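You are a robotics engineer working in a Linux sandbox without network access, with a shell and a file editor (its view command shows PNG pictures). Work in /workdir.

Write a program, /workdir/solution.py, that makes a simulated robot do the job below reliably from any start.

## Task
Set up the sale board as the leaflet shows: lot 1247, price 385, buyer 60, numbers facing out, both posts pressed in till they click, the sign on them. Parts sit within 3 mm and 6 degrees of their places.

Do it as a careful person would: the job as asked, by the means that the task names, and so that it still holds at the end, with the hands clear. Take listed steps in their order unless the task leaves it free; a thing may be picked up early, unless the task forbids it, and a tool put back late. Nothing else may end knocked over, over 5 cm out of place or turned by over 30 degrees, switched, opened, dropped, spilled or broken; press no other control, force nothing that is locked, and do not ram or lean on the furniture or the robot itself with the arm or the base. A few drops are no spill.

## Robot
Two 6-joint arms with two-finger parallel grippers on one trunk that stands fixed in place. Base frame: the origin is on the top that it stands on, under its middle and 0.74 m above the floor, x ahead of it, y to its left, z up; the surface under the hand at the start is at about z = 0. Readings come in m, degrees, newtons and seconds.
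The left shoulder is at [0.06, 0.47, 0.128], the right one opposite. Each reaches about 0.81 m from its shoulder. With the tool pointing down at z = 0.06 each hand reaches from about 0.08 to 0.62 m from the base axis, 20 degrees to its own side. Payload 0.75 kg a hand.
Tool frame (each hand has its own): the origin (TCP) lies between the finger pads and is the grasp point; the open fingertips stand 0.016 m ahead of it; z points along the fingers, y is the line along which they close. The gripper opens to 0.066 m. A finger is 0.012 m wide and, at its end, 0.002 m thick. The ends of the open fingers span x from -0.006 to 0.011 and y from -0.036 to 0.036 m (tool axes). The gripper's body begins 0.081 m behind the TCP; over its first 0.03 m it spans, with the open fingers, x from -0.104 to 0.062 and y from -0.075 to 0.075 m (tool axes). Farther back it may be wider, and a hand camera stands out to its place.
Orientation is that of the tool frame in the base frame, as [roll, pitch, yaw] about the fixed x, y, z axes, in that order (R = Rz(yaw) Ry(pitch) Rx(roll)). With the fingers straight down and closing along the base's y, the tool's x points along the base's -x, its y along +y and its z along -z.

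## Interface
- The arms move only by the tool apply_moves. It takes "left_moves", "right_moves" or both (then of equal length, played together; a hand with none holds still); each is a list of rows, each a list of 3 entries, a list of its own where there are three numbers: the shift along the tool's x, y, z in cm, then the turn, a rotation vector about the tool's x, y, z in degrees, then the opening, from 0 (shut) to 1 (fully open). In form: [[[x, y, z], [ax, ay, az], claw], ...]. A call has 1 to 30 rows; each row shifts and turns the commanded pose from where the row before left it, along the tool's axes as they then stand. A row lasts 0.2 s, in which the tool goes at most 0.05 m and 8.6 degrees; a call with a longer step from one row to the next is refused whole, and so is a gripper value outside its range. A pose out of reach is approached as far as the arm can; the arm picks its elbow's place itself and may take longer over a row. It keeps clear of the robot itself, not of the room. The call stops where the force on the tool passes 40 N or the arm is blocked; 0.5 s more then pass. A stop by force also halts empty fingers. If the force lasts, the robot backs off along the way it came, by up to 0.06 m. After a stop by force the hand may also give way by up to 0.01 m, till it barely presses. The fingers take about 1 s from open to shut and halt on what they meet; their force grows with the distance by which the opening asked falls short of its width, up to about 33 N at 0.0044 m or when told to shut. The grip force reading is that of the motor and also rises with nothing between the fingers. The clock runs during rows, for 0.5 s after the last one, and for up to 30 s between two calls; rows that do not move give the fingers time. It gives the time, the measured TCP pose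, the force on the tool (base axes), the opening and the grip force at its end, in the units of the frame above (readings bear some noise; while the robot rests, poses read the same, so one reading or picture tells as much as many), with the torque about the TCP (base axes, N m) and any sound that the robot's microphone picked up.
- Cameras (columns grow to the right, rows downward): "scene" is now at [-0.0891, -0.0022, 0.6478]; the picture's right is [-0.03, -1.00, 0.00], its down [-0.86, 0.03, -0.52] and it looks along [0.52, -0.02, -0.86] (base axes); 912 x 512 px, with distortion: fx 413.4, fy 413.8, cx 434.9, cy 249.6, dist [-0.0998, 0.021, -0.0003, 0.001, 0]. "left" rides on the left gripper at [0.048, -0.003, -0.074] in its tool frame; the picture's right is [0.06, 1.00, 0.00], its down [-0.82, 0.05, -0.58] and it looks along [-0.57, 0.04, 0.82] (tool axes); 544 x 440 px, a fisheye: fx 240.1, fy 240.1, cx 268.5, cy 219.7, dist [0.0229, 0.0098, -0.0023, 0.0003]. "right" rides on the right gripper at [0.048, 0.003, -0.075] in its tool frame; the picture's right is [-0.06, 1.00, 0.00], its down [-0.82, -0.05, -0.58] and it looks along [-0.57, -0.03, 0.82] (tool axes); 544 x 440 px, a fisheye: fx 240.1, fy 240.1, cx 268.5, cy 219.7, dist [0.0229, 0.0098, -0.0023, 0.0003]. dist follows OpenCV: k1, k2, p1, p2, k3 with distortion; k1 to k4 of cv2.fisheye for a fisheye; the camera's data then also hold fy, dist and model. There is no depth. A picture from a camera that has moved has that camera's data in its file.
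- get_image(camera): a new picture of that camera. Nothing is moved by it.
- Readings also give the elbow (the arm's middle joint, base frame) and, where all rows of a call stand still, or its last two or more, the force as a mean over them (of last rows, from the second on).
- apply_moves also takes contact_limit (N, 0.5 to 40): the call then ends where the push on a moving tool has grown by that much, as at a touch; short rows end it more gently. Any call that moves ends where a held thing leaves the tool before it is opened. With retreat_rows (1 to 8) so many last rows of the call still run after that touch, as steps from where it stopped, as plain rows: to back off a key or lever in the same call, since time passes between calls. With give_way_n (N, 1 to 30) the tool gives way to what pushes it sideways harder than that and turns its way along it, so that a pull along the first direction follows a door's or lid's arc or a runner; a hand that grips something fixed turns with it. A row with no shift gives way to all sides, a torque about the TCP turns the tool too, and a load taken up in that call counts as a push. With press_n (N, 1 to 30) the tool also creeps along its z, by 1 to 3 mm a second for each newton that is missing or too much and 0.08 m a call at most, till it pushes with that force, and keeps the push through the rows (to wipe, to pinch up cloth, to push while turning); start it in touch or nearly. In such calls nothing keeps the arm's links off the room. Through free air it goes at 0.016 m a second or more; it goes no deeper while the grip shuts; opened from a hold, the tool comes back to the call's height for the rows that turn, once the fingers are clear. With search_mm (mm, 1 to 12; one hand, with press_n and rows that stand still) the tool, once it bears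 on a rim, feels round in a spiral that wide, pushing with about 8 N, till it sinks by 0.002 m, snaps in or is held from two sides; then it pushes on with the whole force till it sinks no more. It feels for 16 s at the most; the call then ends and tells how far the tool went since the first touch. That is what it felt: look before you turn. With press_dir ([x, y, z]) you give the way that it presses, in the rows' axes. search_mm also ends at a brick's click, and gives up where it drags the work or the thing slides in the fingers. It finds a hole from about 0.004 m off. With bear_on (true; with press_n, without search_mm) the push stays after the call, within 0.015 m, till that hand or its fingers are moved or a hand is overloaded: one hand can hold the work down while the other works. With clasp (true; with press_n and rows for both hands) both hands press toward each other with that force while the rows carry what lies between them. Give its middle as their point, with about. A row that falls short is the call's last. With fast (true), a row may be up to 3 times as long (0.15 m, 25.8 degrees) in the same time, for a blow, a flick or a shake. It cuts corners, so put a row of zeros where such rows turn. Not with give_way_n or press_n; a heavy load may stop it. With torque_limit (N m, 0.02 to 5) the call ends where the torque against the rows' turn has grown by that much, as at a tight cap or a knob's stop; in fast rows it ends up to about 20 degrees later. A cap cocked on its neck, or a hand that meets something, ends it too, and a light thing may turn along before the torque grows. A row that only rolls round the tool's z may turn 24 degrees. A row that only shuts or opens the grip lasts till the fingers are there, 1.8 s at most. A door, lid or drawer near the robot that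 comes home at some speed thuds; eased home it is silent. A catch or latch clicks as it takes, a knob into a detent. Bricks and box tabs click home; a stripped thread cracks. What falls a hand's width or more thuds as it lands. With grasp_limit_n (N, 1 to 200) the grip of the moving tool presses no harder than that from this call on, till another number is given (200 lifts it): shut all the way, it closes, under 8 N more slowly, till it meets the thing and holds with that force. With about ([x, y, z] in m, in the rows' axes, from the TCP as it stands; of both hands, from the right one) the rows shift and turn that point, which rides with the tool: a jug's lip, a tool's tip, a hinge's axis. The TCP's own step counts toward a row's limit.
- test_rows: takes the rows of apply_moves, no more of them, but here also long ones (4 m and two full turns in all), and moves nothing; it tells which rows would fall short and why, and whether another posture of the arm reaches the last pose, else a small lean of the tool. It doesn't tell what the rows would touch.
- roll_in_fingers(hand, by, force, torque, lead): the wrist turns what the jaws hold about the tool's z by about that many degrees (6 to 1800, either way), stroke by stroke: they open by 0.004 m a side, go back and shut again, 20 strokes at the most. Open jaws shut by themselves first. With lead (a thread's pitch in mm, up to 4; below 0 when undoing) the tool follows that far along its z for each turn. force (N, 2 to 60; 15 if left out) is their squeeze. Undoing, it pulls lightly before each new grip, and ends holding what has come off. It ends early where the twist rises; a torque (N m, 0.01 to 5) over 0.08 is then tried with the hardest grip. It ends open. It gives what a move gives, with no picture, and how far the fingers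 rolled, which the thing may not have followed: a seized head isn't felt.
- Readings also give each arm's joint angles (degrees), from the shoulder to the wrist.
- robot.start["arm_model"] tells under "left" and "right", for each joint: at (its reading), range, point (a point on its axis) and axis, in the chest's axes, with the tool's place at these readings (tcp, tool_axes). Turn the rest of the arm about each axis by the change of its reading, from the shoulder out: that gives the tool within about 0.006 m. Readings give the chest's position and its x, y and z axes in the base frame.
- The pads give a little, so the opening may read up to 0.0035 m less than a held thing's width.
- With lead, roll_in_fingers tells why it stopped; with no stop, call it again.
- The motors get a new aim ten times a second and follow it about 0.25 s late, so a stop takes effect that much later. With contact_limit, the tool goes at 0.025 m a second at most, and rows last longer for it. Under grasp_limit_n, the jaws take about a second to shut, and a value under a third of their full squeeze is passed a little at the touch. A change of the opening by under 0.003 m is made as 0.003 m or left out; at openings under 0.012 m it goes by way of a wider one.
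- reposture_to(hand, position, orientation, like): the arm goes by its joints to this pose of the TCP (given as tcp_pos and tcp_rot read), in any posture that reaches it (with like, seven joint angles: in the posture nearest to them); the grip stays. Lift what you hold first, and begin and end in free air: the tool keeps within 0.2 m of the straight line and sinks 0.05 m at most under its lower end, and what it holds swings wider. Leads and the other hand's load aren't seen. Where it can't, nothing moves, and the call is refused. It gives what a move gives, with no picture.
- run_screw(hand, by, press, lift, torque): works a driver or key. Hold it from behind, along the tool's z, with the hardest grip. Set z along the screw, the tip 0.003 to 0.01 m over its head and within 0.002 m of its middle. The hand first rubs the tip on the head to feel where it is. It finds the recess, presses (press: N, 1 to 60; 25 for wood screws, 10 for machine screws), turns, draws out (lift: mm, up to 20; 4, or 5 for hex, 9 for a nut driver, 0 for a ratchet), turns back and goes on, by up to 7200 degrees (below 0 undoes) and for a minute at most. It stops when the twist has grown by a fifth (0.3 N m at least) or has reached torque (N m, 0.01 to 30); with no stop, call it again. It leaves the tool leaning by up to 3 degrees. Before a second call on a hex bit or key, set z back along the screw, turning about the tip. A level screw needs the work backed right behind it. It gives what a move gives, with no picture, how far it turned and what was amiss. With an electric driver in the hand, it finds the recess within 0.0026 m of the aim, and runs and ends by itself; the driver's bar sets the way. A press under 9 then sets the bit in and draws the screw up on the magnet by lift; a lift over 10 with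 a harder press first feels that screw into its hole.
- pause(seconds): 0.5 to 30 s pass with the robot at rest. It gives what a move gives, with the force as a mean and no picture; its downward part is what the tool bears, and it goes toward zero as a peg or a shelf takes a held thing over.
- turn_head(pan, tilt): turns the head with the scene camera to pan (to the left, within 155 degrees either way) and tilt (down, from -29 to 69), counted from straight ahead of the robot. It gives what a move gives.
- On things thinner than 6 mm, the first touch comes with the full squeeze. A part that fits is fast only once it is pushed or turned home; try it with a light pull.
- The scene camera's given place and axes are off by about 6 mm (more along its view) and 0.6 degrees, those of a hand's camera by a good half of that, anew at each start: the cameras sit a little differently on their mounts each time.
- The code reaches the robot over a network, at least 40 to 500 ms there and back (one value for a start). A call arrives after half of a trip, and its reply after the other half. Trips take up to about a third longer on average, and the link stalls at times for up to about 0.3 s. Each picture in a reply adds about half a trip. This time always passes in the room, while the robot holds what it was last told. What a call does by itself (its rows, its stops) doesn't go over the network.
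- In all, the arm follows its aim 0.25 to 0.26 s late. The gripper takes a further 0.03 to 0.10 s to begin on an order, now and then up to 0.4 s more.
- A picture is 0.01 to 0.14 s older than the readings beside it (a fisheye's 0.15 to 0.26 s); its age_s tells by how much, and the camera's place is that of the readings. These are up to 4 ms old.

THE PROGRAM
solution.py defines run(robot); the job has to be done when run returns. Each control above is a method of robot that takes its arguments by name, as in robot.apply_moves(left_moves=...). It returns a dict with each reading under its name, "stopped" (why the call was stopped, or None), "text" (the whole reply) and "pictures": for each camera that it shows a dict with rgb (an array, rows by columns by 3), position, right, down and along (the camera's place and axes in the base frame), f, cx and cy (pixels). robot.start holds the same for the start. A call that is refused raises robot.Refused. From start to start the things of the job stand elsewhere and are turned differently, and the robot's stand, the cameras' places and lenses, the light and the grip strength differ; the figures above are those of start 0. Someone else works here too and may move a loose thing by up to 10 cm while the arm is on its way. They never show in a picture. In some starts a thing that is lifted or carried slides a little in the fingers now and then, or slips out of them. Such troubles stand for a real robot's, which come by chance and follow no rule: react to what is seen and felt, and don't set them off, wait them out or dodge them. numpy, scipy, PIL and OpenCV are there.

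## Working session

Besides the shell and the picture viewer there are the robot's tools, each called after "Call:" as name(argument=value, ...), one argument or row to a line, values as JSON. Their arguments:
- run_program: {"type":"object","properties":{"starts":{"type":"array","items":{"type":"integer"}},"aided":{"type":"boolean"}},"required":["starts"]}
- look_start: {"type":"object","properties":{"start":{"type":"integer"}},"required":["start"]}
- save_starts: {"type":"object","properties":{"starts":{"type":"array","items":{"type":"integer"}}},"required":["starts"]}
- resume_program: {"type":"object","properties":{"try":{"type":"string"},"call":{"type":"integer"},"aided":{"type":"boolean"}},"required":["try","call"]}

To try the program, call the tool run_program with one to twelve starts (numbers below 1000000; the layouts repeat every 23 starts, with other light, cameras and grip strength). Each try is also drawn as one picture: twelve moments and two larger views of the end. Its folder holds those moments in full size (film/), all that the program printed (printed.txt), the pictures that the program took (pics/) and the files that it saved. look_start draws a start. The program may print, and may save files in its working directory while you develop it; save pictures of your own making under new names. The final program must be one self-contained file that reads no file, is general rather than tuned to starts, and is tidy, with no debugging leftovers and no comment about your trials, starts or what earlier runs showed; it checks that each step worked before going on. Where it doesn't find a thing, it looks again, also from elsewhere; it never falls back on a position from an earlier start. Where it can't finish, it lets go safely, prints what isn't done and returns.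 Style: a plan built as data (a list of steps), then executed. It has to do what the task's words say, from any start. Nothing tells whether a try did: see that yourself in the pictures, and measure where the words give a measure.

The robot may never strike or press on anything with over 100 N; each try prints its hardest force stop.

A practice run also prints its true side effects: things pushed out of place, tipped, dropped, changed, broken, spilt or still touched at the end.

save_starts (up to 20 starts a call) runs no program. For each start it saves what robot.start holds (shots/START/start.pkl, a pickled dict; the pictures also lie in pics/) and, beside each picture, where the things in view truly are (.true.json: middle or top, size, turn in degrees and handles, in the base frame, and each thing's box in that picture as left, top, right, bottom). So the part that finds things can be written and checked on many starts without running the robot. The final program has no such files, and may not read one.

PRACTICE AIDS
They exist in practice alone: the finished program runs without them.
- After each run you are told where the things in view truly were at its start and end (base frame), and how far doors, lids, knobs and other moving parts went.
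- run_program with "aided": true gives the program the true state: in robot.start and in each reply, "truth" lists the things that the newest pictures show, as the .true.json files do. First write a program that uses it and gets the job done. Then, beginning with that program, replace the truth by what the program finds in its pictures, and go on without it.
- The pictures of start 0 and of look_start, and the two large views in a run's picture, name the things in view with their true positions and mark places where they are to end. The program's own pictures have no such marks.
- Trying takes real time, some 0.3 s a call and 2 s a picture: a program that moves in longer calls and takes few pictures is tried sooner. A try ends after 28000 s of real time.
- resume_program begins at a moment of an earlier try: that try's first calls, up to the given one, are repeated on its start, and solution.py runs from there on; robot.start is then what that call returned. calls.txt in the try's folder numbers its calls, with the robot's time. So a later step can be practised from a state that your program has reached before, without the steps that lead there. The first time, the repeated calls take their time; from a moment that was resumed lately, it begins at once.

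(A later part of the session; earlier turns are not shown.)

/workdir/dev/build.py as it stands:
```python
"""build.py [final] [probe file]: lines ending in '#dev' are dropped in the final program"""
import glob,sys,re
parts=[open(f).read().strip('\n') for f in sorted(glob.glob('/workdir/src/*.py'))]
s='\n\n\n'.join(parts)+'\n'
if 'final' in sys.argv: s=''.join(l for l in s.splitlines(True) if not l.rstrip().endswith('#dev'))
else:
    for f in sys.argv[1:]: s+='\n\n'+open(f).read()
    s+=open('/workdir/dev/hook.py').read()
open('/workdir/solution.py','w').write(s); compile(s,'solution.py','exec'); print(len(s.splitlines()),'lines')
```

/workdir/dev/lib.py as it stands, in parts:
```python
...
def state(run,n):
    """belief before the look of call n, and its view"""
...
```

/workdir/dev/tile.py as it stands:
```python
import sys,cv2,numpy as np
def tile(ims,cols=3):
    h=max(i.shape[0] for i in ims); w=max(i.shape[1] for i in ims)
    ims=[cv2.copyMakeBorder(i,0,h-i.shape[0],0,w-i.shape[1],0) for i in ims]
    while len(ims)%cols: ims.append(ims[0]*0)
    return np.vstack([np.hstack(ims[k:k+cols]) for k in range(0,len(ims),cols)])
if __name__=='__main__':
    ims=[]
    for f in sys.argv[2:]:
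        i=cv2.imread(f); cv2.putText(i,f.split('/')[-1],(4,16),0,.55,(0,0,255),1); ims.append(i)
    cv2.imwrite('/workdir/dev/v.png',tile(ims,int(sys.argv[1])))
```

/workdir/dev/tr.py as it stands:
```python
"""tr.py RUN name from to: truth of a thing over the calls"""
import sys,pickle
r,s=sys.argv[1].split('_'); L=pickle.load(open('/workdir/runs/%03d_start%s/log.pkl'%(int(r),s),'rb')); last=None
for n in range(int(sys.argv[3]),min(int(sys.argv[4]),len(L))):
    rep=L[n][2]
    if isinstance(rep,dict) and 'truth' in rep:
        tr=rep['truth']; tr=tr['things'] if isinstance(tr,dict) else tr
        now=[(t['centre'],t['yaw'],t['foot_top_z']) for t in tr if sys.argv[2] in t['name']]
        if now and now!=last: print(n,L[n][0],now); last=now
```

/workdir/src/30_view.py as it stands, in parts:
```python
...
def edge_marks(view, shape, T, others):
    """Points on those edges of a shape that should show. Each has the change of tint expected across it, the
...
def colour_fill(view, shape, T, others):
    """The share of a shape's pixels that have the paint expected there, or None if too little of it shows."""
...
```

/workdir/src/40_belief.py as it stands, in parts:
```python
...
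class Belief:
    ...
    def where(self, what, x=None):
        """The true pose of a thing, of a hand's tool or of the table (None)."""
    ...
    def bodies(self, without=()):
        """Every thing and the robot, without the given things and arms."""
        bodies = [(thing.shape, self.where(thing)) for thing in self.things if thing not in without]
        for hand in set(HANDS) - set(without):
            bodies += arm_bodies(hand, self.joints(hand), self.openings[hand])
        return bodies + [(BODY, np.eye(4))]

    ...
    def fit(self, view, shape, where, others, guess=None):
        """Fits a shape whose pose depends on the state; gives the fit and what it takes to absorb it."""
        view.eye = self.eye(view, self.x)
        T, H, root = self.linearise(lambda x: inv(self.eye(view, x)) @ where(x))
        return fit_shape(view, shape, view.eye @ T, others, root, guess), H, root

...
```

```bash
cd /workdir; cat src/80_job.py
```

```text
# ---------------------------------------------------------------- the job

# A step: a thing of some kind goes by that depth into its seat on the board, turned any of those ways.
Step = namedtuple('Step', 'name kind digit seat turns depth')
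ROWS = (('lot', 'white', '1247'), ('price', 'yellow', '385'), ('buyer', 'blue', '60'))
PLAN = ([Step(f'the {digit} of the {title}', paint, digit, seat, [0], POCKET_DEPTH * MM)
         for title, paint, number in ROWS for digit, seat in zip(number, SEATS['board'][paint])]
        + [Step(f'the {side} post', 'post', None, seat, range(0, 360, 15), POST_DEPTH * MM)
           for side, seat in zip(('left', 'right'), SEATS['board']['post'])]
        + [Step('the sign', 'sign', None, SEATS['board']['sign'][0], [0, 180], (POST_LENGTH - POST_SHOULDER) * MM)])
ENTRY_ROOM = dict(post=.8 * MM, sign=1.5 * MM, **dict.fromkeys(DIGITS, 1.1 * MM))
SURE = 6
MOST_EFFORT = 24


class Job:
    def __init__(self, robot):
        self.robot, self.belief = robot, Belief(robot.start)
        self.arms, self.placed, self.clicked = Arms(robot, self.belief), {}, set()
        self.view, self.aim, self.surveyed = None, None, False

    # ---- looking

    def look(self, camera):
        belief = self.belief
        self.view = View(camera, self.robot.get_image(camera=camera)['pictures'][camera], belief.balances, belief.mat)
        if belief.mat is None:
            belief.learn_mat(self.view)
        before_look(self, camera)  #dev
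        seen = belief.observe(self.view)
        audit(self, camera, seen)  #dev
        return seen

    def step_back(self):
        """Takes the hands out of the way and looks at the whole table."""
        for hand in HANDS:
            self.arms.park(hand)
        self.look('scene')

    def survey(self):
        """Looks at the table with every camera, which also shows the errors of both arms."""
        belief = self.belief
        if belief.mat is None:
            for hand in HANDS:
                self.arms.draw_in(hand)
            self.look('scene')
        for hand in HANDS:
            spots = [belief.where(thing)[:3, 3] + thing.shape.high * UP for thing in belief.things]
            self.look_from_near(np.array(spots), UP, .25, .2, [hand])
        self.hunt(belief.stock)
        self.surveyed = True

    def look_from_near(self, spots, normals, close, lowest=.12, hands=HANDS):
        options = stations(self.belief, hands, spots, normals, close, lowest)
        if not options:
            raise Trouble('there is no place to look from')
        hand, q = options[0]
        self.arms.park(HANDS[1 - HANDS.index(hand)])
        self.arms.travel(hand, q)
        return self.look(hand)

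    def hunt(self, things):
        """Looks over the mat with the hands' cameras, first where the head can't see, till the things are found."""
        belief = self.belief
        spots = RANDOM.uniform(belief.mat.min(0) + .02 * UP, belief.mat.max(0) + .02 * UP, (400, 3))
        spots = spots[Solids(belief.bodies()).distance(spots) > .01]
        eye = belief.eye(self.view, belief.x)[:3, 3]
        hidden = Solids(belief.bodies()).cast(eye, unit(spots - eye))[0] < norm(spots - eye)
        spots = np.vstack([spots[::3], spots[hidden]])
        for _ in range(10):
            if all(thing.known for thing in things) or len(spots) < 3:
                break
            self.look_from_near(spots, UP, .3, .22)
            toward = spots - self.view.eye[:3, 3]
            clear = Solids(belief.bodies()).cast(self.view.eye[:3, 3], unit(toward))[0] > norm(toward)
            spots = spots[~(clear & self.view.holds(self.view.project(spots), 40) & (norm(toward) < .45))]

    def inspect(self, blocks):
        """Looks closely at blocks, most of all at the faces that have been read least well."""
        keys = [(block, k, n) for block in blocks for k, n in np.ndindex(len(TURNOVERS), len(PRINTS))]
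        faces = np.array([self.belief.where(block) @ TURNOVERS[k] @ PRINTS[n][0] for block, k, n in keys])
        needs = np.array([RANDOM.uniform(4, 8) / (8 + block.prints.get((k, n), (0, 0))[0]) for block, k, n in keys])
        self.look_from_near(faces[:, :3, 3], faces[:, :3, 2] * needs[:, None], .1)

    def expect(self, hand, places):
        """Looks with a hand's camera and makes sure that things show, each near the place it was planned for."""
        seen = self.look(hand)
        for thing, planned in places.items():
            if thing not in seen and not (thing.snug and thing.parent in seen):
                if thing.found and thing.parent not in HANDS:
                    self.belief.lose(thing)
                raise Trouble(f'the {thing.name} does not show where it should')
            self.check_place(thing, planned)

    def check_place(self, thing, planned):
        corners = np.vstack(thing.shape.corners)
        if not thing.known or planned is not None and norm(apply(self.belief.where(thing) - planned, corners)).max() > .018:
            raise Trouble(f'the {thing.name} has moved')

    # ---- choosing

    def reading(self, thing):
        """A block's likeliest digit and turnover."""
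        for digit in DIGITS.get(thing.kind, ()):
            block, turnover, _, _ = self.belief.identify(thing.kind, digit)
            if block is thing:
                return digit, turnover
        return None, thing.odds().max(1).argmax() if thing.kind in DIGITS else 0

    def turnover(self, thing):
        """The pose, in a thing's frame, of the frame in which it stands upright and faces front."""
        return TURNOVERS[self.reading(thing)[1]]

    def seats(self, step, thing):
        """The poses on the board that a step allows a thing."""
        return list(step.seat @ turn(2, np.array(step.turns) * DEG) @ inv(self.turnover(thing)))

    def sits(self, step, thing):
        """Whether a thing is down in the seat of a step; from then on it is known to be there."""
        belief, seats = self.belief, np.array(self.seats(step, thing))
        errors = apply(inv(belief.where(belief.board)) @ belief.where(thing) - seats, np.vstack(thing.shape.corners))
        errors = (abs(errors) / (5 * MM, 5 * MM, 3 * MM)).max((1, 2))
        if thing.parent in HANDS or errors.min() > 1:
            return False
        if not thing.snug:
            belief.hand_over(thing, belief.board)
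            belief.insist(lambda x: inv(belief.where(belief.board, x) @ seats[errors.argmin()]) @ belief.where(thing, x),
                          seated(thing.shape))
            thing.snug = True
        return True

    def candidates(self, step):
        """The things that can serve for a step; it looks till it is sure of them."""
        belief = self.belief
        wanted = [belief.board] + [thing for thing in belief.stock if thing.kind == step.kind]
        for attempt in range(7):
            if step.digit and belief.board.known and belief.all(step.kind):
                block, _, odds, rival = belief.identify(step.kind, step.digit)
                if block and odds > SURE:
                    return [block]
                if block and (rival or attempt % 2) or all(thing.known for thing in wanted):
                    self.inspect({block, rival} - {None})
                    continue
            elif all(thing.known for thing in wanted):
                return wanted[1:]
            self.hunt(wanted)
        raise Trouble(f'{step.name} was not found')

    def done(self, step):
        thing = self.placed.get(step.name)
        if not (thing and thing.known and thing.snug):
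            thing = self.placed[step.name] = next((thing for thing in self.candidates(step) if self.sits(step, thing)), None)
        return thing is not None and (thing.kind != 'post' or thing in self.clicked)

    def plan(self, thing, step, keep_clear=()):
        """The next leg for a thing: toward a step's seat or, with no step, aside."""
        upright = inv(self.turnover(thing))
        goals = [self.belief.where(self.belief.board) @ seat for seat in self.seats(step, thing)] if step else []
        standing, _, *lying = resting_poses(thing.shape)
        leg = plan_leg(self.belief, thing, goals, np.array([standing]) @ upright, keep_clear)
        if not leg and (self.belief.where(thing) @ inv(upright))[2, 2] < .9:
            leg = plan_leg(self.belief, thing, goals, np.array([standing] * 3 + lying) @ upright, keep_clear)
        return leg

    def helpful_drag(self, step, things, cost):
        """A pull on the board that makes a step of that cost cheaper, pull included, or None."""
        belief, board = self.belief, self.belief.board
        spare, start = belief.identify('yellow', '9')[0], board.relative
        movable = [other for other in belief.things
                   if other.kind in LIGHT and not other.parent and other is not spare and self.plan(other, None)]
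        drags = plan_drags(belief, np.array([later.seat[:3, 3] for later in PLAN[PLAN.index(step):]]), movable)
        totals = []
        for drag in drags:
            board.relative = drag.path[-1]
            legs = [self.plan(thing, step) for thing in things]
            totals.append(4 + drag.cost + min(leg.cost if leg else 99 for leg in legs))
        board.relative = start
        note('drags', cost, [(len(d.path), len(d.blockers), round(t, 1)) for d, t in zip(drags, totals)])  #dev
        return drags[np.argmin(totals)] if min(totals, default=np.inf) < cost else None

    # ---- handling

    def home_in(self, hand, target, places, tolerance):
        """Goes to a pose that depends on what is seen, and looks, till the tool is there."""
        for tries in range(5):
            note('home', tries, (target() - self.belief.where(hand))[:3, 3] / MM, round(self.arms.miss(hand, target()) / MM, 2))  #dev
            if self.arms.miss(hand, target()) < tolerance + max(tries - 1, 0) ** 2 * .2 * MM:
                return
            self.arms.reach(hand, target(), .8 * tolerance)
            self.expect(hand, places)
        raise Trouble(f'the {hand} hand does not get to its place')

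    def seize(self, thing, hand, grip):
        """Shuts a hand on a thing."""
        belief, arms = self.belief, self.arms
        places, reading = {thing: belief.where(thing)}, self.reading(thing)
        self.aim = hand, places[thing] @ grip.open
        arms.travel(hand, inverse(hand, places[thing] @ grip.open @ BACK), grip.span + TAKING_ROOM)
        self.expect(hand, places)
        if self.reading(thing) != reading:
            raise Trouble(f'the {thing.name} reads otherwise from near')
        self.home_in(hand, lambda: belief.where(thing) @ grip.open @ BACK, places, 3 * MM)
        try:
            self.home_in(hand, lambda: belief.where(thing) @ grip.open, places, 2.2 * MM)
            arms.open_to(hand, 0)
            note('shut', thing.kind, round(belief.openings[hand] / MM, 1), 'for', grip.width / MM)  #dev
            if abs(belief.openings[hand] + MM - grip.width) > 3.5 * MM + .4 * abs(grip.span - grip.width):
                raise Trouble(f'the grip on the {thing.name} has the wrong width')
        except Trouble:
            self.let_go(hand, grip.span)
            raise

    def let_go(self, hand, width):
        self.arms.open_to(hand, width + LEAVING_ROOM)
        self.arms.line(hand, self.belief.where(hand) @ BACK, BRISK, free=False)

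    def lift(self, hand):
        self.arms.line(hand, LIFT @ self.belief.where(hand), BRISK, free=False)

    def get_clear(self):
        """After a slip or a knock: opens a hand that should be empty, raises it and looks."""
        while self.arms.startled:
            hand, held = self.arms.startled.pop(), self.belief.held
            if not held or held.parent != hand:
                self.arms.open_to(hand, max(self.belief.openings[hand], self.arms.grasp + TAKING_ROOM))
            if np.isfinite(awkwardness(hand, self.belief.where(hand)[None], 3 * DEG)):
                self.lift(hand)
            self.look(hand)

    def take(self, thing, hand, grip):
        belief = self.belief
        self.seize(thing, hand, grip)
        self.clicked.discard(thing)
        belief.hand_over(thing, hand)
        thing.relative, self.arms.grasp = thing.relative @ grip.open @ inv(grip.shut), grip.width
        belief.loosen(thing, spread(.7, 3, .7, 3, .4, 4) * (1 + grip.cost / 2), belief.where(hand) @ pose(PAD))
        belief.insist(lambda x: pose(-PAD) @ inv(belief.where(hand, x)) @ belief.where(thing, x) @ grip.shut @ pose(PAD),
                      spread(20, .3, 20, .4, 20, .6 * (1 + 3 * grip.cost)))
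        self.lift(hand)

    def put(self, thing, parent, seat, depth):
        """Sets a held thing into a seat of that depth, or onto the table (parent None)."""
        belief, arms, hand = self.belief, self.arms, thing.parent
        places = {thing: None, **({parent: belief.where(parent)} if parent else {})}

        def tool(height):
            return shift(z=height) @ belief.where(parent) @ seat @ inv(thing.relative)

        def height():
            return belief.where(thing)[2, 3] - (belief.where(parent) @ seat)[2, 3]

        def enter():
            for last_try in (False, True):
                self.home_in(hand, lambda: tool(depth + 4 * MM), places, ENTRY_ROOM[thing.kind])
                arms.line(hand, tool(depth - 7 * MM), free=False)
                note('entered', round((depth - height()) / MM, 1), np.round(apply(inv(belief.where(parent) @ seat) @ belief.where(thing), np.zeros(3))[0, :2] / MM, 1))  #dev
                if height() < depth - 3.5 * MM:
                    return
                if not last_try:
                    arms.line(hand, tool(depth + 3 * MM), free=False)
                    self.expect(hand, places)
            arms.feel_in(hand)
            note('felt', round((depth - height()) / MM, 1), arms.reply['text'].split('first touch')[-1][:30])  #dev

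        def lower(newtons):
            arms.line(hand, shift(z=-height()) @ belief.where(hand), free=False, push=-newtons * UP)
            note('lowered to', round(height() / MM, 1), newtons, np.round(arms.reply[hand + '_wrist_force']))  #dev

        self.aim = hand, tool(0)
        for short in (.12, 0)[parent is None:]:
            arms.travel(hand, inverse(hand, tool(LIFT[2, 3])), short=short)
            belief.loosen(thing, spread(.3, .3, 2.5, .2, .2, .2) + spread(0, 0, 0, 1, 1, 0) * (thing.kind == 'sign'))
            self.expect(hand, {thing: None} if short else places)
            for what, planned in places.items():
                self.check_place(what, planned)
        if not np.isfinite(awkwardness(hand, tool(0)[None], 2 * DEG)):
            raise Trouble(f'the {thing.name} has turned in the fingers')
        self.home_in(hand, lambda: tool(LIFT[2, 3]), places, 5 * MM)
        arms.sounds = ''
        try:
            if depth:
                enter()
                for newtons in (3, 9):
                    if height() < depth - 3.5 * MM and (newtons < 9 or height() > 2 * MM):
                        lower(newtons)
                if height() > depth / 2:
                    belief.loosen(thing, spread(2, .3, 3, .3, 6, .3), belief.where(hand) @ pose(PAD))
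                    raise Trouble(f'the {thing.name} does not go in')
            else:
                self.home_in(hand, lambda: tool(5 * MM), places, 4 * MM)
                lower(1.5)
        except Trouble:
            self.lift(hand)
            raise
        if parent:
            belief.loosen(parent, on_table(.4, .15))
            belief.set(thing, parent, seat, seated(thing.shape))
        else:
            belief.hand_over(thing, None)
            belief.loosen(thing, spread(1.5, 1.5, 3, 1.5, 1.5, 1.5))
            belief.insist(lambda x: inv(seat) @ belief.where(thing, x), spread(50, 50, .2, .15, .15, 50))
        self.let_go(hand, belief.openings[hand])
        if thing.kind == 'post' and 'snap' in arms.sounds:
            self.clicked.add(thing)
        self.expect(hand, {thing: None})
        note('put', thing.kind, untwist(inv(seat) @ thing.relative) * np.repeat([1000, 1 / DEG], 3), thing.fit and (thing.fit.count, round(thing.fit.edges, 2)))  #dev

    def press(self, post, hand, grip):
        """Takes a post by its pin and bears down on its shoulder, harder and harder till it clicks."""
        belief, arms = self.belief, self.arms
        self.seize(post, hand, grip)
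        on_shoulder, arms.sounds = shift(z=-4 * MM) @ belief.where(hand), ''
        for newtons in (12, 20, 26, 32, 38):
            reply = arms.line(hand, on_shoulder, free=False, push=-newtons * UP)
            note('pressed', newtons, (belief.where(hand) - on_shoulder)[:3, 3] / MM, np.round(reply[hand + '_wrist_force']))  #dev
            if 'snap' in arms.sounds or reply['stopped']:
                break
        arms.line(hand, shift(z=MM) @ belief.where(hand), free=False)
        self.let_go(hand, grip.width)
        belief.loosen(post, spread(.3, .3, 1, .5, .5, 1))
        belief.loosen(belief.board, on_table(.7, .3))
        if 'snap' not in arms.sounds:
            raise Trouble('the post has not clicked')
        self.clicked.add(post)

    def drag(self, hand, grip, path):
        belief, board = self.belief, self.belief.board
        self.seize(board, hand, grip)
        way = np.array(path[1:]) @ inv(path[0]) @ belief.where(hand)
        self.arms.follow(hand, inverse(hand, way), .01, free=False)
        self.arms.line(hand, belief.where(hand), free=False)
        reached = norm(way[:, :3, 3] - belief.where(hand)[:3, 3]).argmin()
        belief.set(board, None, path[1 + reached], on_table(8, 4))
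        self.let_go(hand, grip.width + 8 * MM)
        self.look(hand)
        note('dragged', len(path) - 1, reached + 1, untwist(inv(path[1 + reached]) @ belief.where(board)) * np.repeat([1000, 1 / DEG], 3))  #dev

    def move(self, thing, step, leg, keep_clear=()):
        """Carries out one leg. Once the thing is in the hand, the leg is planned anew for the grip as it is."""
        if leg and leg.stops is None:
            return self.press(thing, leg.hand, leg.grip)
        if leg and thing.parent not in HANDS:
            thing.stops = leg.stops
            self.take(thing, leg.hand, leg.grip)
            leg = self.plan(thing, step, keep_clear)
        if not leg:
            raise Trouble(f'there is no way on for the {thing.name}')
        thing.stops = leg.stops[1:]
        if leg.stops:
            return self.put(thing, None, leg.stops[0], 0)
        return self.put(thing, self.belief.board, self.seats(step, thing)[leg.goal], step.depth)

    # ---- the whole

    def advance(self, step):
        """Does one move toward a step: with its thing, or to bring the board within reach."""
        belief, held = self.belief, self.belief.held
        things = [thing for thing in self.candidates(step) if thing not in self.clicked]
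        for hand in HANDS:
            self.arms.park(hand)
        seat = Solids([(SHAPES[step.kind], belief.where(belief.board) @ step.seat)])
        for other in belief.things:
            if other.kind in LIGHT and not (held or other.snug and other not in things) and seat.distance(
                    apply(belief.where(other), other.shape.outline)).min() < 2 * MM:
                if other not in things:
                    return self.move(other, None, self.plan(other, None))
                things = [other]
        legs = {thing: plan_press(belief, thing) if self.sits(step, thing) else self.plan(thing, step)
                for thing in things if held in (None, thing)}
        thing = min(filter(legs.get, legs), key=lambda thing: legs[thing].cost, default=None)
        if held and not thing:
            return self.move(held, None, self.plan(held, None))
        if not held and (not thing or legs[thing].cost > 18):
            if drag := self.helpful_drag(step, things, legs[thing].cost if thing else np.inf):
                if not drag.blockers:
                    return self.drag(drag.hand, drag.grip, drag.path)
                lane = [(BOARD, T) for T in drag.path[::-2]]
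                note('clearing', len(drag.blockers))  #dev
                return self.move(drag.blockers[0], None, self.plan(drag.blockers[0], None, lane), lane)
        if not thing:
            raise Trouble(f'{step.name} is out of reach')
        return self.move(thing, step, legs[thing])

    def work(self):
        """Looks, and works at the first step that is not done, till none is left or one goes on failing.
        Gives the steps from that one on."""
        efforts, left = Counter(), PLAN
        while left and efforts[left[0].name] < MOST_EFFORT:
            self.aim = None
            try:
                self.get_clear()
                if not self.surveyed:
                    self.survey()
                self.step_back()
                left = PLAN
                while left and self.done(left[0]):
                    left = left[1:]
                if left:
                    note('=====', left[0].name)  #dev
                    efforts[left[0].name] += 1
                    self.advance(left[0])
            except (Trouble, self.robot.Refused) as trouble:
                print(f'At {left[0].name}: {trouble}.')
                note('TROUBLE', trouble)  #dev
                efforts[left[0].name] += 2
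                if self.aim:
                    self.belief.snags.append(self.aim)
        return left

    def withdraw(self):
        """Sets down what is still held, and takes the hands away."""
        belief = self.belief
        for _ in range(3):
            with contextlib.suppress(Trouble, self.robot.Refused):
                if belief.held:
                    self.move(belief.held, None, self.plan(belief.held, None))
        with contextlib.suppress(Trouble, self.robot.Refused):
            if held := belief.held:
                hand, lowest = held.parent, apply(belief.where(held), held.shape.outline)[:, 2].min()
                self.arms.line(hand, shift(z=-lowest) @ belief.where(hand), free=False, contact_limit=15)
                belief.hand_over(held, None)
                self.let_go(hand, belief.openings[hand])
        for hand in HANDS:
            with contextlib.suppress(Trouble, self.robot.Refused):
                self.arms.park(hand)


def run(robot):
    job = Job(robot)
    left = job.work()
    job.withdraw()
    print('Not done: ' + ', '.join(step.name for step in left) + '.' if left else 'The sale board is set up.')
```

```bash
cd /workdir; python dev/build.py; cd dev; cat plansim.py | head -80; cat lib.py; cat ov.py; cat n.sh; cat hook.py
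```

```text
1996 lines
"""plansim.py LAYOUT...: plans the whole job with things teleported"""
from lib import *
import multiprocessing as mp
class J(Job):
    def __init__(s,b):
        s.belief=b; s.placed={}; s.clicked=set(); s.log=[]
        class A:
            def park(self,h): pass
        s.arms=A()
    def take(s,thing,hand,grip):
        b=s.belief; T=b.where(thing); s.q=b.angles[hand]; b.angles[hand]=inverse(hand,LIFT@T@grip.open); b.openings[hand]=grip.width
        b.set(thing,hand,inv(grip.shut),spread(1,1,1,1,1,1)); thing.snug=False; s.log.append('%s%.0f'%(hand[0],s.cost))
    def put(s,thing,parent,seat,depth):
        b=s.belief; h=thing.parent; b.angles[h]=PARKED[h]; b.openings[h]=.03; b.set(thing,parent,seat,spread(1,1,1,1,1,1))
    def press(s,post,h,g): s.clicked.add(post); s.log.append('P%.0f'%s.cost)
    def drag(s,h,g,path): s.belief.set(s.belief.board,None,path[-1],on_table(1,1)); s.log.append('DRAG%d'%len(path))
    def move(s,thing,step,leg,k=()):
        s.cost=leg.cost if leg else -1
        if not step: s.log.append('aside')
        return Job.move(s,thing,step,leg,k)
    def hunt(s,*a): raise Trouble('hunt')
    inspect=hunt
def world(i):
    B,L=beliefs('018_start0'); b,v=state('018_start0',max(B)); b.x[:]=0; tr=shot_truth(i)
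    L0=pickle.load(open(f'/workdir/shots/{i}/start.pkl','rb')); 
    for h in HANDS: b.angles[h]=PARKED[h]
    for t in b.stock: t.found=False; t.parent=None; t.snug=False; t.prints={}; t.stops=[]; t.mishaps=0
    for k,d,T,_ in tr:
        if k=='post': continue
        t=next((t for t in b.stock if t.kind==k and not t.found),None)
        if t is None: continue
        b.set(t,None,T,on_table(1,1))
        if d: t.prints={(0,0):(50,np.array([50. if x==d else 0 for x in DIGITS[k]]))}
    for p,seat in zip(b.stock[4:6],SEATS['holder']['post']): b.set(p,b.stock[3],seat,on_table(1,1)); p.snug=True
    return b
def perturb(b,seed):
    R=np.random.default_rng(seed)
    for t in [b.board]*(R.random()<.6)+list(R.choice([t for t in b.things if t.parent is None and t is not b.leaflet and t is not b.board],2)):
        for _ in range(50):
            a=R.uniform(0,7); T=shift(*R.uniform(.04,.1)*np.array([np.cos(a),np.sin(a)]))@t.relative@turn(2,R.normal()*.2); P=apply(T,t.shape.outline)
            others=[o for o in b.things if o is not t and o.parent is not t]
            if Solids([(o.shape,b.where(o)) for o in others]+[(BODY,np.eye(4))]).distance(P).min()>.015 and min(Solids([(t.shape,T)]).distance(apply(b.where(o),o.shape.outline)).min() for o in others)>.015 and (P>b.mat.min(0))[:,:2].all() and (P<b.mat.max(0))[:,:2].all(): t.relative=T; break
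def one(i):
    b=world(i%23)
    if i>=23: perturb(b,i)
    if not b.stock[3].known: b.set(b.stock[3],None,shift(.3,-.4),on_table(1,1))
    j=J(b); t0=time.time(); out=[]
    miss=[t.kind for t in b.stock if not t.known]
    for step in PLAN:
        j.log=[]
        for n in range(9):
            try:
                if j.done(step): break
                j.advance(step)
            except Trouble as e: j.log.append('T:'+str(e)[-18:]); 
            if j.log and j.log[-1].endswith('hunt'): break
        out.append(','.join(j.log))
        if len(sys.argv)==2 and len(j.log)>2: print(*[n for n in NOTES if n[0]=='plan'],sep='\n')
        NOTES.clear()
    return '%2d %3.0fs %s %s'%(i,time.time()-t0,' | '.join(out),miss or '')
if __name__=='__main__':
    with mp.Pool(2) as p:
        for r in p.imap(one,[int(a) for a in sys.argv[1:]] or range(23)): print(r,flush=True)
import glob,sys,time,pickle,json
sys.path.insert(0,'/workdir/dev')
for _f in sorted(glob.glob('/workdir/src/*.py')): exec(compile(open(_f).read(),_f,'exec'))
NOTES=[]
def note(*a): NOTES.append(a)
np.set_printoptions(precision=2,suppress=True,linewidth=200)
WORDS=dict(zero='0',one='1',two='2',three='3',four='4',five='5',six='6',seven='7',eight='8',nine='9')
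def true_things(lst):
    out=[]
    for t in lst:
        n=t['name']; d=None
        if n.startswith('figure') and n.split()[1] in WORDS:
            d=WORDS[n.split()[1]]; k=[p for p in DIGITS if d in DIGITS[p]][0]
        else: k={'stepped board':'board','red sign':'sign','brass post':'post','post holder':'holder','leaflet':'leaflet'}.get(n)
        if k and t['centre'][1]<.62: out.append((k,d,shift(*t['centre'][:2],t['foot_top_z'][0])@turn(2,t['yaw']*DEG),t))
    return out
def shot_truth(i):
    out={}
    for c in ['scene','left','right']:
        for e in true_things(json.load(open(f'/workdir/shots/{i}/pics/000_{c}.true.json'))['things']): out[e[0],e[1],tuple(np.round(e[2][:2,3],2))]=e
    return list(out.values())
def yaw(T): return np.degrees(np.arctan2(T[1,0],T[0,0]))
def overlay(view,belief,k=1,things=None):
    im=cv2.resize(np.clip(view.rgb[:,:,::-1],0,255).astype(np.uint8),None,fx=k,fy=k,interpolation=cv2.INTER_CUBIC)
    view.eye=belief.eye(view,belief.x)
    for t in things or belief.things:
        m=edge_marks(view,t.shape,belief.where(t),belief.bodies([t]))
        if len(m.points)==0: continue
        f,p=find_edges(view,m,2); good=(p>.15)&(norm(f-m.pixels)<1.1)
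        for uv,g in zip(m.pixels,good): cv2.circle(im,tuple(np.round(((uv+.5)*k-.5)*16).astype(int)),12,(255,0,255) if g else (0,0,255),-1,cv2.LINE_AA,4)
    return im
from tile import tile
def load(run):
    d=f'/workdir/runs/{run}'; L=pickle.load(open(d+'/log.pkl','rb')); files=sorted(glob.glob(d+'/pics/*.png'),key=lambda f:int(f.split('/')[-1].split('_')[0])); k=3
    for n,kw,r in L:
        if isinstance(r,dict):
            for c,p in (r.get('pictures') or {}).items():
                if p['rgb'] is not None: p['rgb']=cv2.imdecode(p['rgb'],1); continue
                if n=='start': p['file']=d+f'/pics/000_{c}.png'
                else: p['file']=files[k]; k+=1; assert c in p['file']
                p['rgb']=cv2.imread(p['file'])[:,:,::-1]
    return L
def audit(*a): pass
def before_look(*a): pass
import gzip,copy,rp
_C={}
def beliefs(run):
    if run not in _C:
        _C.clear(); _C[run]=pickle.load(gzip.open(f'/workdir/runs/{run}/beliefs.pkl.gz')),rp.loadlog(run)
    return _C[run]
def state(run,n):
    """belief before the look of call n, and its view"""
    B,L=beliefs(run); d=copy.deepcopy(B[n]); b=Belief(rp.withpics(L[0][2])) if '_blank' not in globals() else copy.deepcopy(_blank)
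    if '_blank' not in globals(): globals()['_blank']=copy.deepcopy(b)
    for t,e in zip(b.stock,d.pop('stock')):
        t.__dict__.update(e); t.shape=SHAPES[t.kind]
        if isinstance(t.parent,int): t.parent=b.stock[t.parent-9]
    b.__dict__.update(d); b.snags=[]; c=L[n][1]['camera']; v=View(c,rp.withpics(L[n][2])['pictures'][c],b.balances,b.mat)
    if c in HANDS: b.angles[c]=inverse(c,v.told@inv(b.mounts[c]))
    v.eye=b.eye(v,b.x)
    return b,v
def crop(v,b,t,T=None,size=360,label=''):
    T=b.where(t) if T is None else T
    m=edge_marks(v,t.shape,T,b.bodies([t])); px=v.project(apply(T,t.shape.outline)); px=px[v.holds(px,0)]
    if len(px)==0: return np.zeros((size,size,3),np.uint8)
    c=(px.min(0)+px.max(0))/2; r=(px.max(0)-px.min(0)).max()/2+14; k=size/2/r
    M=np.array([[k,0,size/2-k*c[0]],[0,k,size/2-k*c[1]]]); im=cv2.warpAffine(np.clip(v.rgb[:,:,::-1],0,255).astype(np.uint8),M,(size,size),flags=cv2.INTER_CUBIC)
    if len(m.points):
        f,p=find_edges(v,m,2); good=(p>.15)&(norm(f-m.pixels)<1.3)
        for uv,g in zip(m.pixels,good): cv2.circle(im,tuple(np.round((M@[*uv,1])*16).astype(int)),22,(0,255,0) if g else (0,0,255),-1,cv2.LINE_AA,4)
    cv2.putText(im,label,(3,13),0,.45,(255,0,255),1); return im
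"""ov.py RUN:call:row ... : before / after the fit"""
from lib import *
ims=[]
for a in sys.argv[1:]:
    run,n,row=a.split(':'); r,s=run.split('_'); run='%03d_start%s'%(int(r),s); b,v=state(run,int(n)); t=b.stock[int(row)-9]
    for o in b.things:
        if o.row<t.row and (o is not b.leaflet or v.camera=='scene'): b.follow(v,o)
    fit,H,root=b.fit(v,t.shape,lambda x:b.where(t,x),b.bodies([t]))
    ims+=[crop(v,b,t,label=a)]
    ims+=[crop(v,b,t,fit.pose,label='n%d e%.2f f%.2f u%.0f'%(fit.count,fit.edges,fit.fill,fit.u@fit.u))] if fit else [ims[-1]*0]
cv2.imwrite('/workdir/dev/v.png',tile(ims,4))
#!/bin/bash
# n.sh RUN START [grep args]: the notes of a try
f=/workdir/runs/$(printf %03d $1)_start$2/notes.txt; shift 2
sed 's/np.float64(\([^)]*\))/\1/g; s/  */ /g' $f | cut -c1-${W:-230} | grep "${@:-.}"


# ================= development hook (not in the final program) =================
import pickle as _pickle, time as _time, traceback as _traceback
_LOG = []
_STATE = {}


class _Logged:
    def __init__(self, robot):
        self._robot, self.start, self.Refused = robot, self._strip(robot.start), robot.Refused
        self._note('start', {}, robot.start)

    def _strip(self, reply):
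        return {k: v for k, v in reply.items() if k != 'truth'}

    def _note(self, name, kw, reply):
        r = dict(reply) if isinstance(reply, dict) else reply
        if isinstance(r, dict) and r.get('pictures'):
            r['pictures'] = {c: {k: (None if k == 'rgb' else v) for k, v in p.items()} for c, p in r['pictures'].items()}
        _LOG.append((name, kw, r))
        _STATE['n'] = len(_LOG) - 1
        if isinstance(r, dict):
            _STATE['t'] = r.get('t', _STATE.get('t'))
            if 'truth' in r: _STATE['truth'] = r['truth']

    def __getattr__(self, name):
        def call(**kw):
            try:
                reply = getattr(self._robot, name)(**kw)
            except self.Refused as e:
                self._note(name, kw, 'REFUSED ' + str(e)); note('REFUSED', name, e)
                raise
            self._note(name, kw, reply)
            odd = {k: v for k, v in reply.items() if (k in ('stopped', 'heard') or 'reach' in k) and v}
            if odd: note(name, odd)
            if len(_LOG) % 100 == 0: _pickle.dump(_LOG, open('log.pkl', 'wb'))
            return self._strip(reply)
        return call


def note(*a):
    with open('notes.txt', 'a') as f: print('[%s t=%s]' % (_STATE.get('n'), _STATE.get('t')), *a, file=f)


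_WORDS = dict(zero='0', one='1', two='2', three='3', four='4', five='5', six='6', seven='7', eight='8', nine='9')


def audit(job, camera, seen):
    _STATE['job'] = job
    b = job.belief
    _STATE.setdefault('snaps', []).append((_STATE['n'], camera, b.x.copy(), {h: b.where(h) for h in HANDS}, [(t.kind, t.row, b.where(t), t in seen, t.parent if t.parent in HANDS else t.parent and t.parent.kind) for t in b.things]))


def dump_belief(b):
    import copy
    d = copy.deepcopy({k: v for k, v in b.__dict__.items() if k not in ('stock', 'board', 'leaflet')})
    d['stock'] = [{k: (v.row if isinstance(v, Thing) else copy.deepcopy(v)) for k, v in t.__dict__.items() if k not in ('shape', 'fit')} for t in b.stock]
    return d


def before_look(job, camera):
    _STATE['job'] = job
    _STATE.setdefault('beliefs', {})[_STATE['n']] = dump_belief(job.belief)


_run = run


def run(robot):
    np.set_printoptions(precision=2, suppress=True, linewidth=200)
    t0 = _time.process_time()
    try:
        _run(_Logged(robot))
    except Exception:
        print(_traceback.format_exc())
    finally:
        print('calls', len(_LOG), 'pictures', sum(1 for e in _LOG if e[0] == 'get_image'), 't', _STATE.get('t'), 'cpu %.0f' % (_time.process_time() - t0))
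        _pickle.dump(_LOG, open('log.pkl', 'wb')); _pickle.dump(_STATE.get('snaps'), open('snaps.pkl', 'wb'))
        import gzip
        _pickle.dump(_STATE.get('beliefs'), gzip.open('beliefs.pkl.gz', 'wb', 1))
```

```bash
cd /workdir/dev; export OMP_NUM_THREADS=1; timeout 560 python plansim.py 14 19 20 12 6 22 2>&1 | cut -c1-260
```

```text
14   8s l6,r1 | r0 | r0 | l0 | l8,l2 | r7,l1 | l9,l2 | r6,l1 | l2 | r0,P0 | r0,P0 | l10,r2 
19   7s l4,r1 | r0 | r0 | l6,r1 | l8,l2 | r2 | l10,l3 | r8,r2 | l2 | r0,P0 | r0,P0 | l8,r1 ['leaflet', 'yellow']
20   7s l5,l0 | r5,r0 | r0 | l3 | l9,r4 | r1 | l9,r5 | r1 | l11,r5 | r1,P0 | r1,P0 | l0 ['yellow']
12  13s l1 | r0 | r2 | l10,r3 | l11,r4 | r2 | l13,r9,r2 | r3 | l13,r8,r2 | r0,P0 | r10,P0 | l0 
 6   7s l0 | r0 | r1 | l3 | l3 | r2 | l14,r7 | r1 | l14,r9,r1 | r1,P0 | r3,P0 | l0 ['leaflet']
22   7s l3 | r1 | r5,l0 | l0 | l2 | r6,l2 | l1 | r7,l2 | l17,l2 | r0,P0 | r2,P0 | l1 ['leaflet']
```

```bash
cd /workdir/dev; export OMP_NUM_THREADS=1; cat > t_f.py <<'E'
from lib import *
for n in (380,424):
    b,v=state('019_start12',n); t=b.board
    m=edge_marks(v,t.shape,b.where(t),b.bodies([t]))
    print(n,len(m.points),[colour_fill(v,t.shape,b.where(t),b.bodies([t])) for _ in range(5)])
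    f=b.fit(v,t.shape,lambda x:b.where(t,x),b.bodies([t]))[0]; print(f and (f.count,f.edges,f.fill))
E
python t_f.py; ./n.sh 19 12 -E "TROUBLE|lost"; ./n.sh 19 17 -E "TROUBLE|lost"; ./n.sh 19 18 -E "TROUBLE|lost";./n.sh 19 15 -E "TROUBLE|lost";./n.sh 19 4 -E "TROUBLE|lost";./n.sh 19 16 -E "TROUBLE|lost"
```

```text
380 57 [np.float64(0.9615384615384616), None, None, None, np.float64(0.9696969696969697)]
None
424 62 [np.float64(0.9666666666666667), None, np.float64(1.0), np.float64(1.0), np.float64(0.9696969696969697)]
(62, np.float64(0.9060311283263578), np.float64(1.0))
[380 t=739.1] lost board 9
[381 t=741.2] TROUBLE the board does not show where it should
[387 t=757.3] lost board 9
[387 t=757.3] TROUBLE the board does not show where it should
[393 t=774.9] lost board 9
[393 t=774.9] TROUBLE the board does not show where it should
[399 t=793.6] lost board 9
[399 t=793.6] TROUBLE the board does not show where it should
[424 t=849.4] lost board 9
[424 t=849.4] TROUBLE the board does not show where it should
[460 t=915.1] lost board 9
[461 t=917.2] TROUBLE the board does not show where it should
[365 t=702.3] TROUBLE the right hand does not get to its place
[397 t=753.0] TROUBLE the right hand does not get to its place
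[56 t=99.5] lost white 16
[56 t=99.5] TROUBLE the white block does not show where it should
[92 t=205.9] TROUBLE the 1 of the lot was not found
[112 t=265.2] TROUBLE the 1 of the lot was not found
[129 t=307.0] TROUBLE the 1 of the lot was not found
[32 t=70.2] lost board 9
[41 t=87.0] TROUBLE the white block does not show where it should
[68 t=157.2] lost yellow 20
[70 t=161.3] TROUBLE the yellow block does not show where it should
[161 t=360.3] lost white 18
[163 t=364.4] TROUBLE the white block does not show where it should
[62 t=105.4] TROUBLE there is no free way for the right hand
```

```bash
cd /workdir/dev; W=170 ./n.sh 19 17 | awk -F'[][ ]' '$2>=335 && $2<=425' | grep -v plan | head -70
```

```text
[336 t=666.7] home 4 [ 0.03 -1.27 -1.26] 1.41
[337 t=668.7] entered 1.3 [-0.1 0.3]
[339 t=670.1] home 0 [-1.31 -0.28 4.59] 2.01
[344 t=675.9] home 1 [-1.31 -1.26 -2.65] 2.38
[349 t=681.9] home 2 [-0.32 -1.04 -2.21] 1.55
[354 t=687.7] home 3 [-1.19 -2.3 -1.62] 3.02
[359 t=693.8] home 4 [-0.89 -2.16 -4.67] 3.34
[365 t=702.3] TROUBLE the right hand does not get to its place
[367 t=709.2] ===== the left post
[371 t=720.1] home 0 [ 1.31 -0.54 4.13] 2.28
[371 t=720.1] home 0 [ 1.31 -0.54 -4.87] 2.39
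[376 t=726.3] home 1 [-0.79 -3.3 -5.66] 4.5
[381 t=731.9] home 2 [ 1.24 -0.87 4.5 ] 2.17
[386 t=737.9] home 3 [ 1.11 -0.57 4.25] 1.86
[391 t=744.2] home 4 [-0.79 -2.07 -1.51] 2.64
[397 t=753.0] TROUBLE the right hand does not get to its place
[399 t=760.0] ===== the left post
[403 t=770.8] home 0 [ 0.44 -0.7 1.39] 1.06
[403 t=770.8] home 0 [ 0.44 -0.7 -7.61] 2.49
[407 t=775.2] home 1 [ 0.6 -1.39 -0.53] 1.78
[412 t=780.8] home 2 [ 0.1 -1.5 -0.08] 1.53
[414 t=782.9] home 3 [ 0.19 -1.45 -0.52] 1.61
[416 t=784.7] home 4 [-0.27 -0.75 -0.52] 1.01
[417 t=787.1] entered 0.6 [ 2.3 -0.8]
[419 t=788.5] home 0 [-0.8 -1.1 4.78] 2.18
[424 t=794.4] home 1 [ 1.02 -1.58 0.82] 2.22
```

```bash
cd /workdir/dev; W=200 ./n.sh 19 18 | awk -F'[][ ]' '$2>=30 && $2<=140' | head -60
```

```text
[30 t=56.5] home 1 [-0.59 -0.35 0.25] 0.73
[31 t=58.3] entered 1.2 [ 1.6 -0.2]
[33 t=59.5] home 0 [-1.86 0.02 4.39] 2.54
[36 t=62.0] home 1 [-1.5 -0.23 -2.26] 2.01
[40 t=65.6] home 2 [-1.27 -0.11 1.29] 1.45
[44 t=69.0] home 3 [-1.24 -0.56 -0.21] 1.37
[45 t=70.8] entered 1.3 [ 1.3 -0.6]
[46 t=79.0] apply_moves {'stopped': 'stopped in row 2 (right hand): it sank and bears again, or is held from two sides; the commanded pose is now the measured one'}
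[46 t=79.0] felt 9.5 : [-0.0011, -0.0055, -0.0082]
[47 t=80.2] lowered to 4.4 3 [ 2. 2. 10.]
[48 t=81.5] lowered to 2.1 9 [-3. -7. 15.]
[51 t=85.7] miss right white 16 3.0 [(49, 0.07, 0.98, 0), (48, 0.43, 1.0, 2)]
[51 t=85.7] miss right white 16 9.0 [(49, 0.07, 0.98, 0), (48, 0.64, 0.98, 4)]
[51 t=85.7] put white [-5.86 5.37 -8.81 5.39 5.89 -5.57] (48, 0.64)
[54 t=93.6] miss scene white 16 3.0 [(28, 0.28, 0.8, 4), (25, 0.49, 0.69, 4)]
[54 t=93.6] miss scene white 16 9.0 [(28, 0.28, 0.8, 4), (25, 0.35, 0.78, 2)]
[54 t=93.6] ===== the 1 of the lot
[54 t=93.6] plan 1.0 [(0, 'r', 23, 0.8), (1, 'r', 23, 0.1)]
[56 t=99.5] miss right white 16 3.0 [(56, 0.18, 1.0, 0), (55, 0.48, 1.0, 5)]
[56 t=99.5] miss right white 16 9.0 [(56, 0.18, 1.0, 0), (55, 0.54, 1.0, 1)]
[56 t=99.5] lost white 16
[56 t=99.5] TROUBLE the white block does not show where it should
[76 t=161.4] miss left blue 24 0.15 [(16, 0.36, 0.94, 0), (15, 0.85, 0.97, 1)]
[81 t=177.6] miss right white 16 3.0 [(100, 0.08, 0.82, 0), (101, 0.11, 0.85, 1)]
[81 t=177.6] miss right white 16 9.0 [(100, 0.08, 0.82, 0), (69, 0.21, 0.8, 8)]
[83 t=181.3] miss right white 16 3.0 [(89, 0.14, 0.81, 1), (89, 0.15, 0.72, 1)]
[83 t=181.3] miss right white 16 9.0 [(89, 0.14, 0.81, 1), (92, 0.17, 0.78, 0)]
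[85 t=185.3] miss right white 16 3.0 [(91, 0.04, 0.87, 0), (84, 0.25, 0.95, 11)]
[85 t=185.3] miss right white 16 9.0 [(91, 0.04, 0.87, 0), (111, 0.43, 0.93, 9)]
[87 t=189.6] miss right white 16 3.0 [(89, 0.12, 0.83, 0), (90, 0.11, 0.79, 0)]
[87 t=189.6] miss right white 16 9.0 [(89, 0.12, 0.83, 0), (66, 0.22, 0.85, 9)]
[90 t=201.4] miss right white 16 3.0 [(91, 0.07, 0.87, 0), (92, 0.09, 0.9, 0)]
[90 t=201.4] miss right white 16 9.0 [(91, 0.07, 0.87, 0), (127, 0.34, 0.88, 10)]
[92 t=205.9] miss right white 16 3.0 [(88, 0.1, 0.85, 0), (81, 0.42, 0.87, 23)]
[92 t=205.9] miss right white 16 9.0 [(88, 0.1, 0.85, 0), (81, 0.39, 0.89, 6)]
[92 t=205.9] TROUBLE the 1 of the lot was not found
[94 t=213.6] miss scene white 16 3.0 [(36, 0.2, 0.81, 0), (36, 0.23, 0.81, 0)]
[94 t=213.6] miss scene white 16 9.0 [(36, 0.2, 0.81, 0), (23, 0.43, 0.7, 12)]
[94 t=213.6] miss scene blue 24 0.15 [(40, 0.53, 0.75, 3), (41, 0.9, 0.81, 2)]
[96 t=220.2] miss left white 16 3.0 [(72, 0.13, 0.75, 0), (67, 0.19, 0.72, 7)]
[96 t=220.2] miss left white 16 9.0 [(72, 0.13, 0.75, 0), (67, 0.16, 0.79, 2)]
[99 t=228.7] miss left white 16 3.0 [(84, 0.17, 0.89, 1), (129, 0.26, 0.91, 8)]
[99 t=228.7] miss left white 16 9.0 [(84, 0.17, 0.89, 1), (93, 0.44, 0.94, 4)]
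[101 t=231.7] miss left white 16 3.0 [(74, 0.13, 0.95, 0), (72, 0.09, 0.84, 0)]
[101 t=231.7] miss left white 16 9.0 [(74, 0.13, 0.95, 0), (92, 0.23, 0.89, 6)]
[103 t=235.3] miss left white 16 3.0 [(68, 0.19, 0.97, 0), (85, 0.35, 0.94, 10)]
[103 t=235.3] miss left white 16 9.0 [(68, 0.19, 0.97, 0), (75, 0.59, 0.91, 3)]
[106 t=244.9] miss left white 16 3.0 [(59, 0.27, 0.88, 1), (58, 0.14, 0.83, 0)]
[106 t=244.9] miss left white 16 9.0 [(59, 0.27, 0.88, 1), (64, 0.33, 0.78, 11)]
[109 t=254.9] miss right white 16 3.0 [(86, 0.16, 0.95, 4), (84, 0.13, 0.89, 3)]
[109 t=254.9] miss right white 16 9.0 [(86, 0.16, 0.95, 4), (80, 0.15, 0.93, 3)]
[112 t=265.2] miss right white 16 3.0 [(77, 0.22, 0.81, 0), (61, 0.16, 0.82, 1)]
[112 t=265.2] miss right white 16 9.0 [(77, 0.22, 0.81, 0), (61, 0.18, 0.89, 5)]
[112 t=265.2] miss right white 18 0.15 [(14, 0.4, 0.99, 0), (14, 0.4, 0.99, 1)]
[112 t=265.2] TROUBLE the 1 of the lot was not found
[115 t=273.5] miss scene white 16 3.0 [(43, 0.37, 0.82, 3), (28, 0.25, 0.86, 5)]
[115 t=273.5] miss scene white 16 9.0 [(43, 0.37, 0.82, 3), (24, 0.36, 0.85, 9)]
[117 t=280.4] miss right white 16 3.0 [(92, 0.14, 0.93, 2), (116, 0.19, 0.96, 0)]
[117 t=280.4] miss right white 16 9.0 [(92, 0.14, 0.93, 2), (88, 0.29, 0.85, 4)]
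[119 t=283.9] miss right white 16 3.0 [(76, 0.14, 0.81, 0), (82, 0.16, 0.75, 3)]
```

```bash
cd /workdir/dev; python ov.py 19_18:44:16 19_18:51:16 19_18:56:16 19_18:83:16 && python tr.py 19_18 "figure one" 20 140
```

```text
20 apply_moves [([0.168, 0.102, 0.028], -67.0, [0.0, 0.056])]
21 apply_moves [([0.169, 0.102, 0.066], -67.0, [0.038, 0.094])]
22 apply_moves [([0.278, 0.049, 0.119], -82.0, [0.091, 0.148])]
24 apply_moves [([0.377, -0.027, 0.149], -101.0, [0.121, 0.178])]
26 apply_moves [([0.376, -0.025, 0.133], -100.0, [0.105, 0.162])]
27 apply_moves [([0.376, -0.026, 0.129], -100.0, [0.101, 0.158])]
28 apply_moves [([0.376, -0.027, 0.13], -100.0, [0.101, 0.158])]
29 apply_moves [([0.376, -0.026, 0.13], -101.0, [0.102, 0.158])]
31 apply_moves [([0.377, -0.024, 0.125], -101.0, [0.097, 0.154])]
32 apply_moves [([0.377, -0.026, 0.126], -100.0, [0.098, 0.154])]
34 apply_moves [([0.376, -0.027, 0.126], -101.0, [0.098, 0.155])]
35 apply_moves [([0.377, -0.026, 0.133], -101.0, [0.104, 0.161])]
37 apply_moves [([0.375, -0.026, 0.131], -101.0, [0.103, 0.16])]
38 apply_moves [([0.378, -0.026, 0.13], -100.0, [0.101, 0.158])]
39 apply_moves [([0.376, -0.026, 0.129], -101.0, [0.101, 0.157])]
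41 apply_moves [([0.375, -0.026, 0.131], -101.0, [0.102, 0.159])]
42 apply_moves [([0.375, -0.026, 0.13], -101.0, [0.102, 0.159])]
43 apply_moves [([0.376, -0.026, 0.131], -101.0, [0.102, 0.159])]
45 apply_moves [([0.377, -0.025, 0.125], -101.0, [0.097, 0.154])]
46 apply_moves [([0.376, -0.028, 0.12], -101.0, [0.086, 0.153])]
48 apply_moves [([0.376, -0.029, 0.118], -101.0, [0.084, 0.152])]
49 apply_moves [([0.374, -0.038, 0.117], -101.0, [0.083, 0.151])]
```

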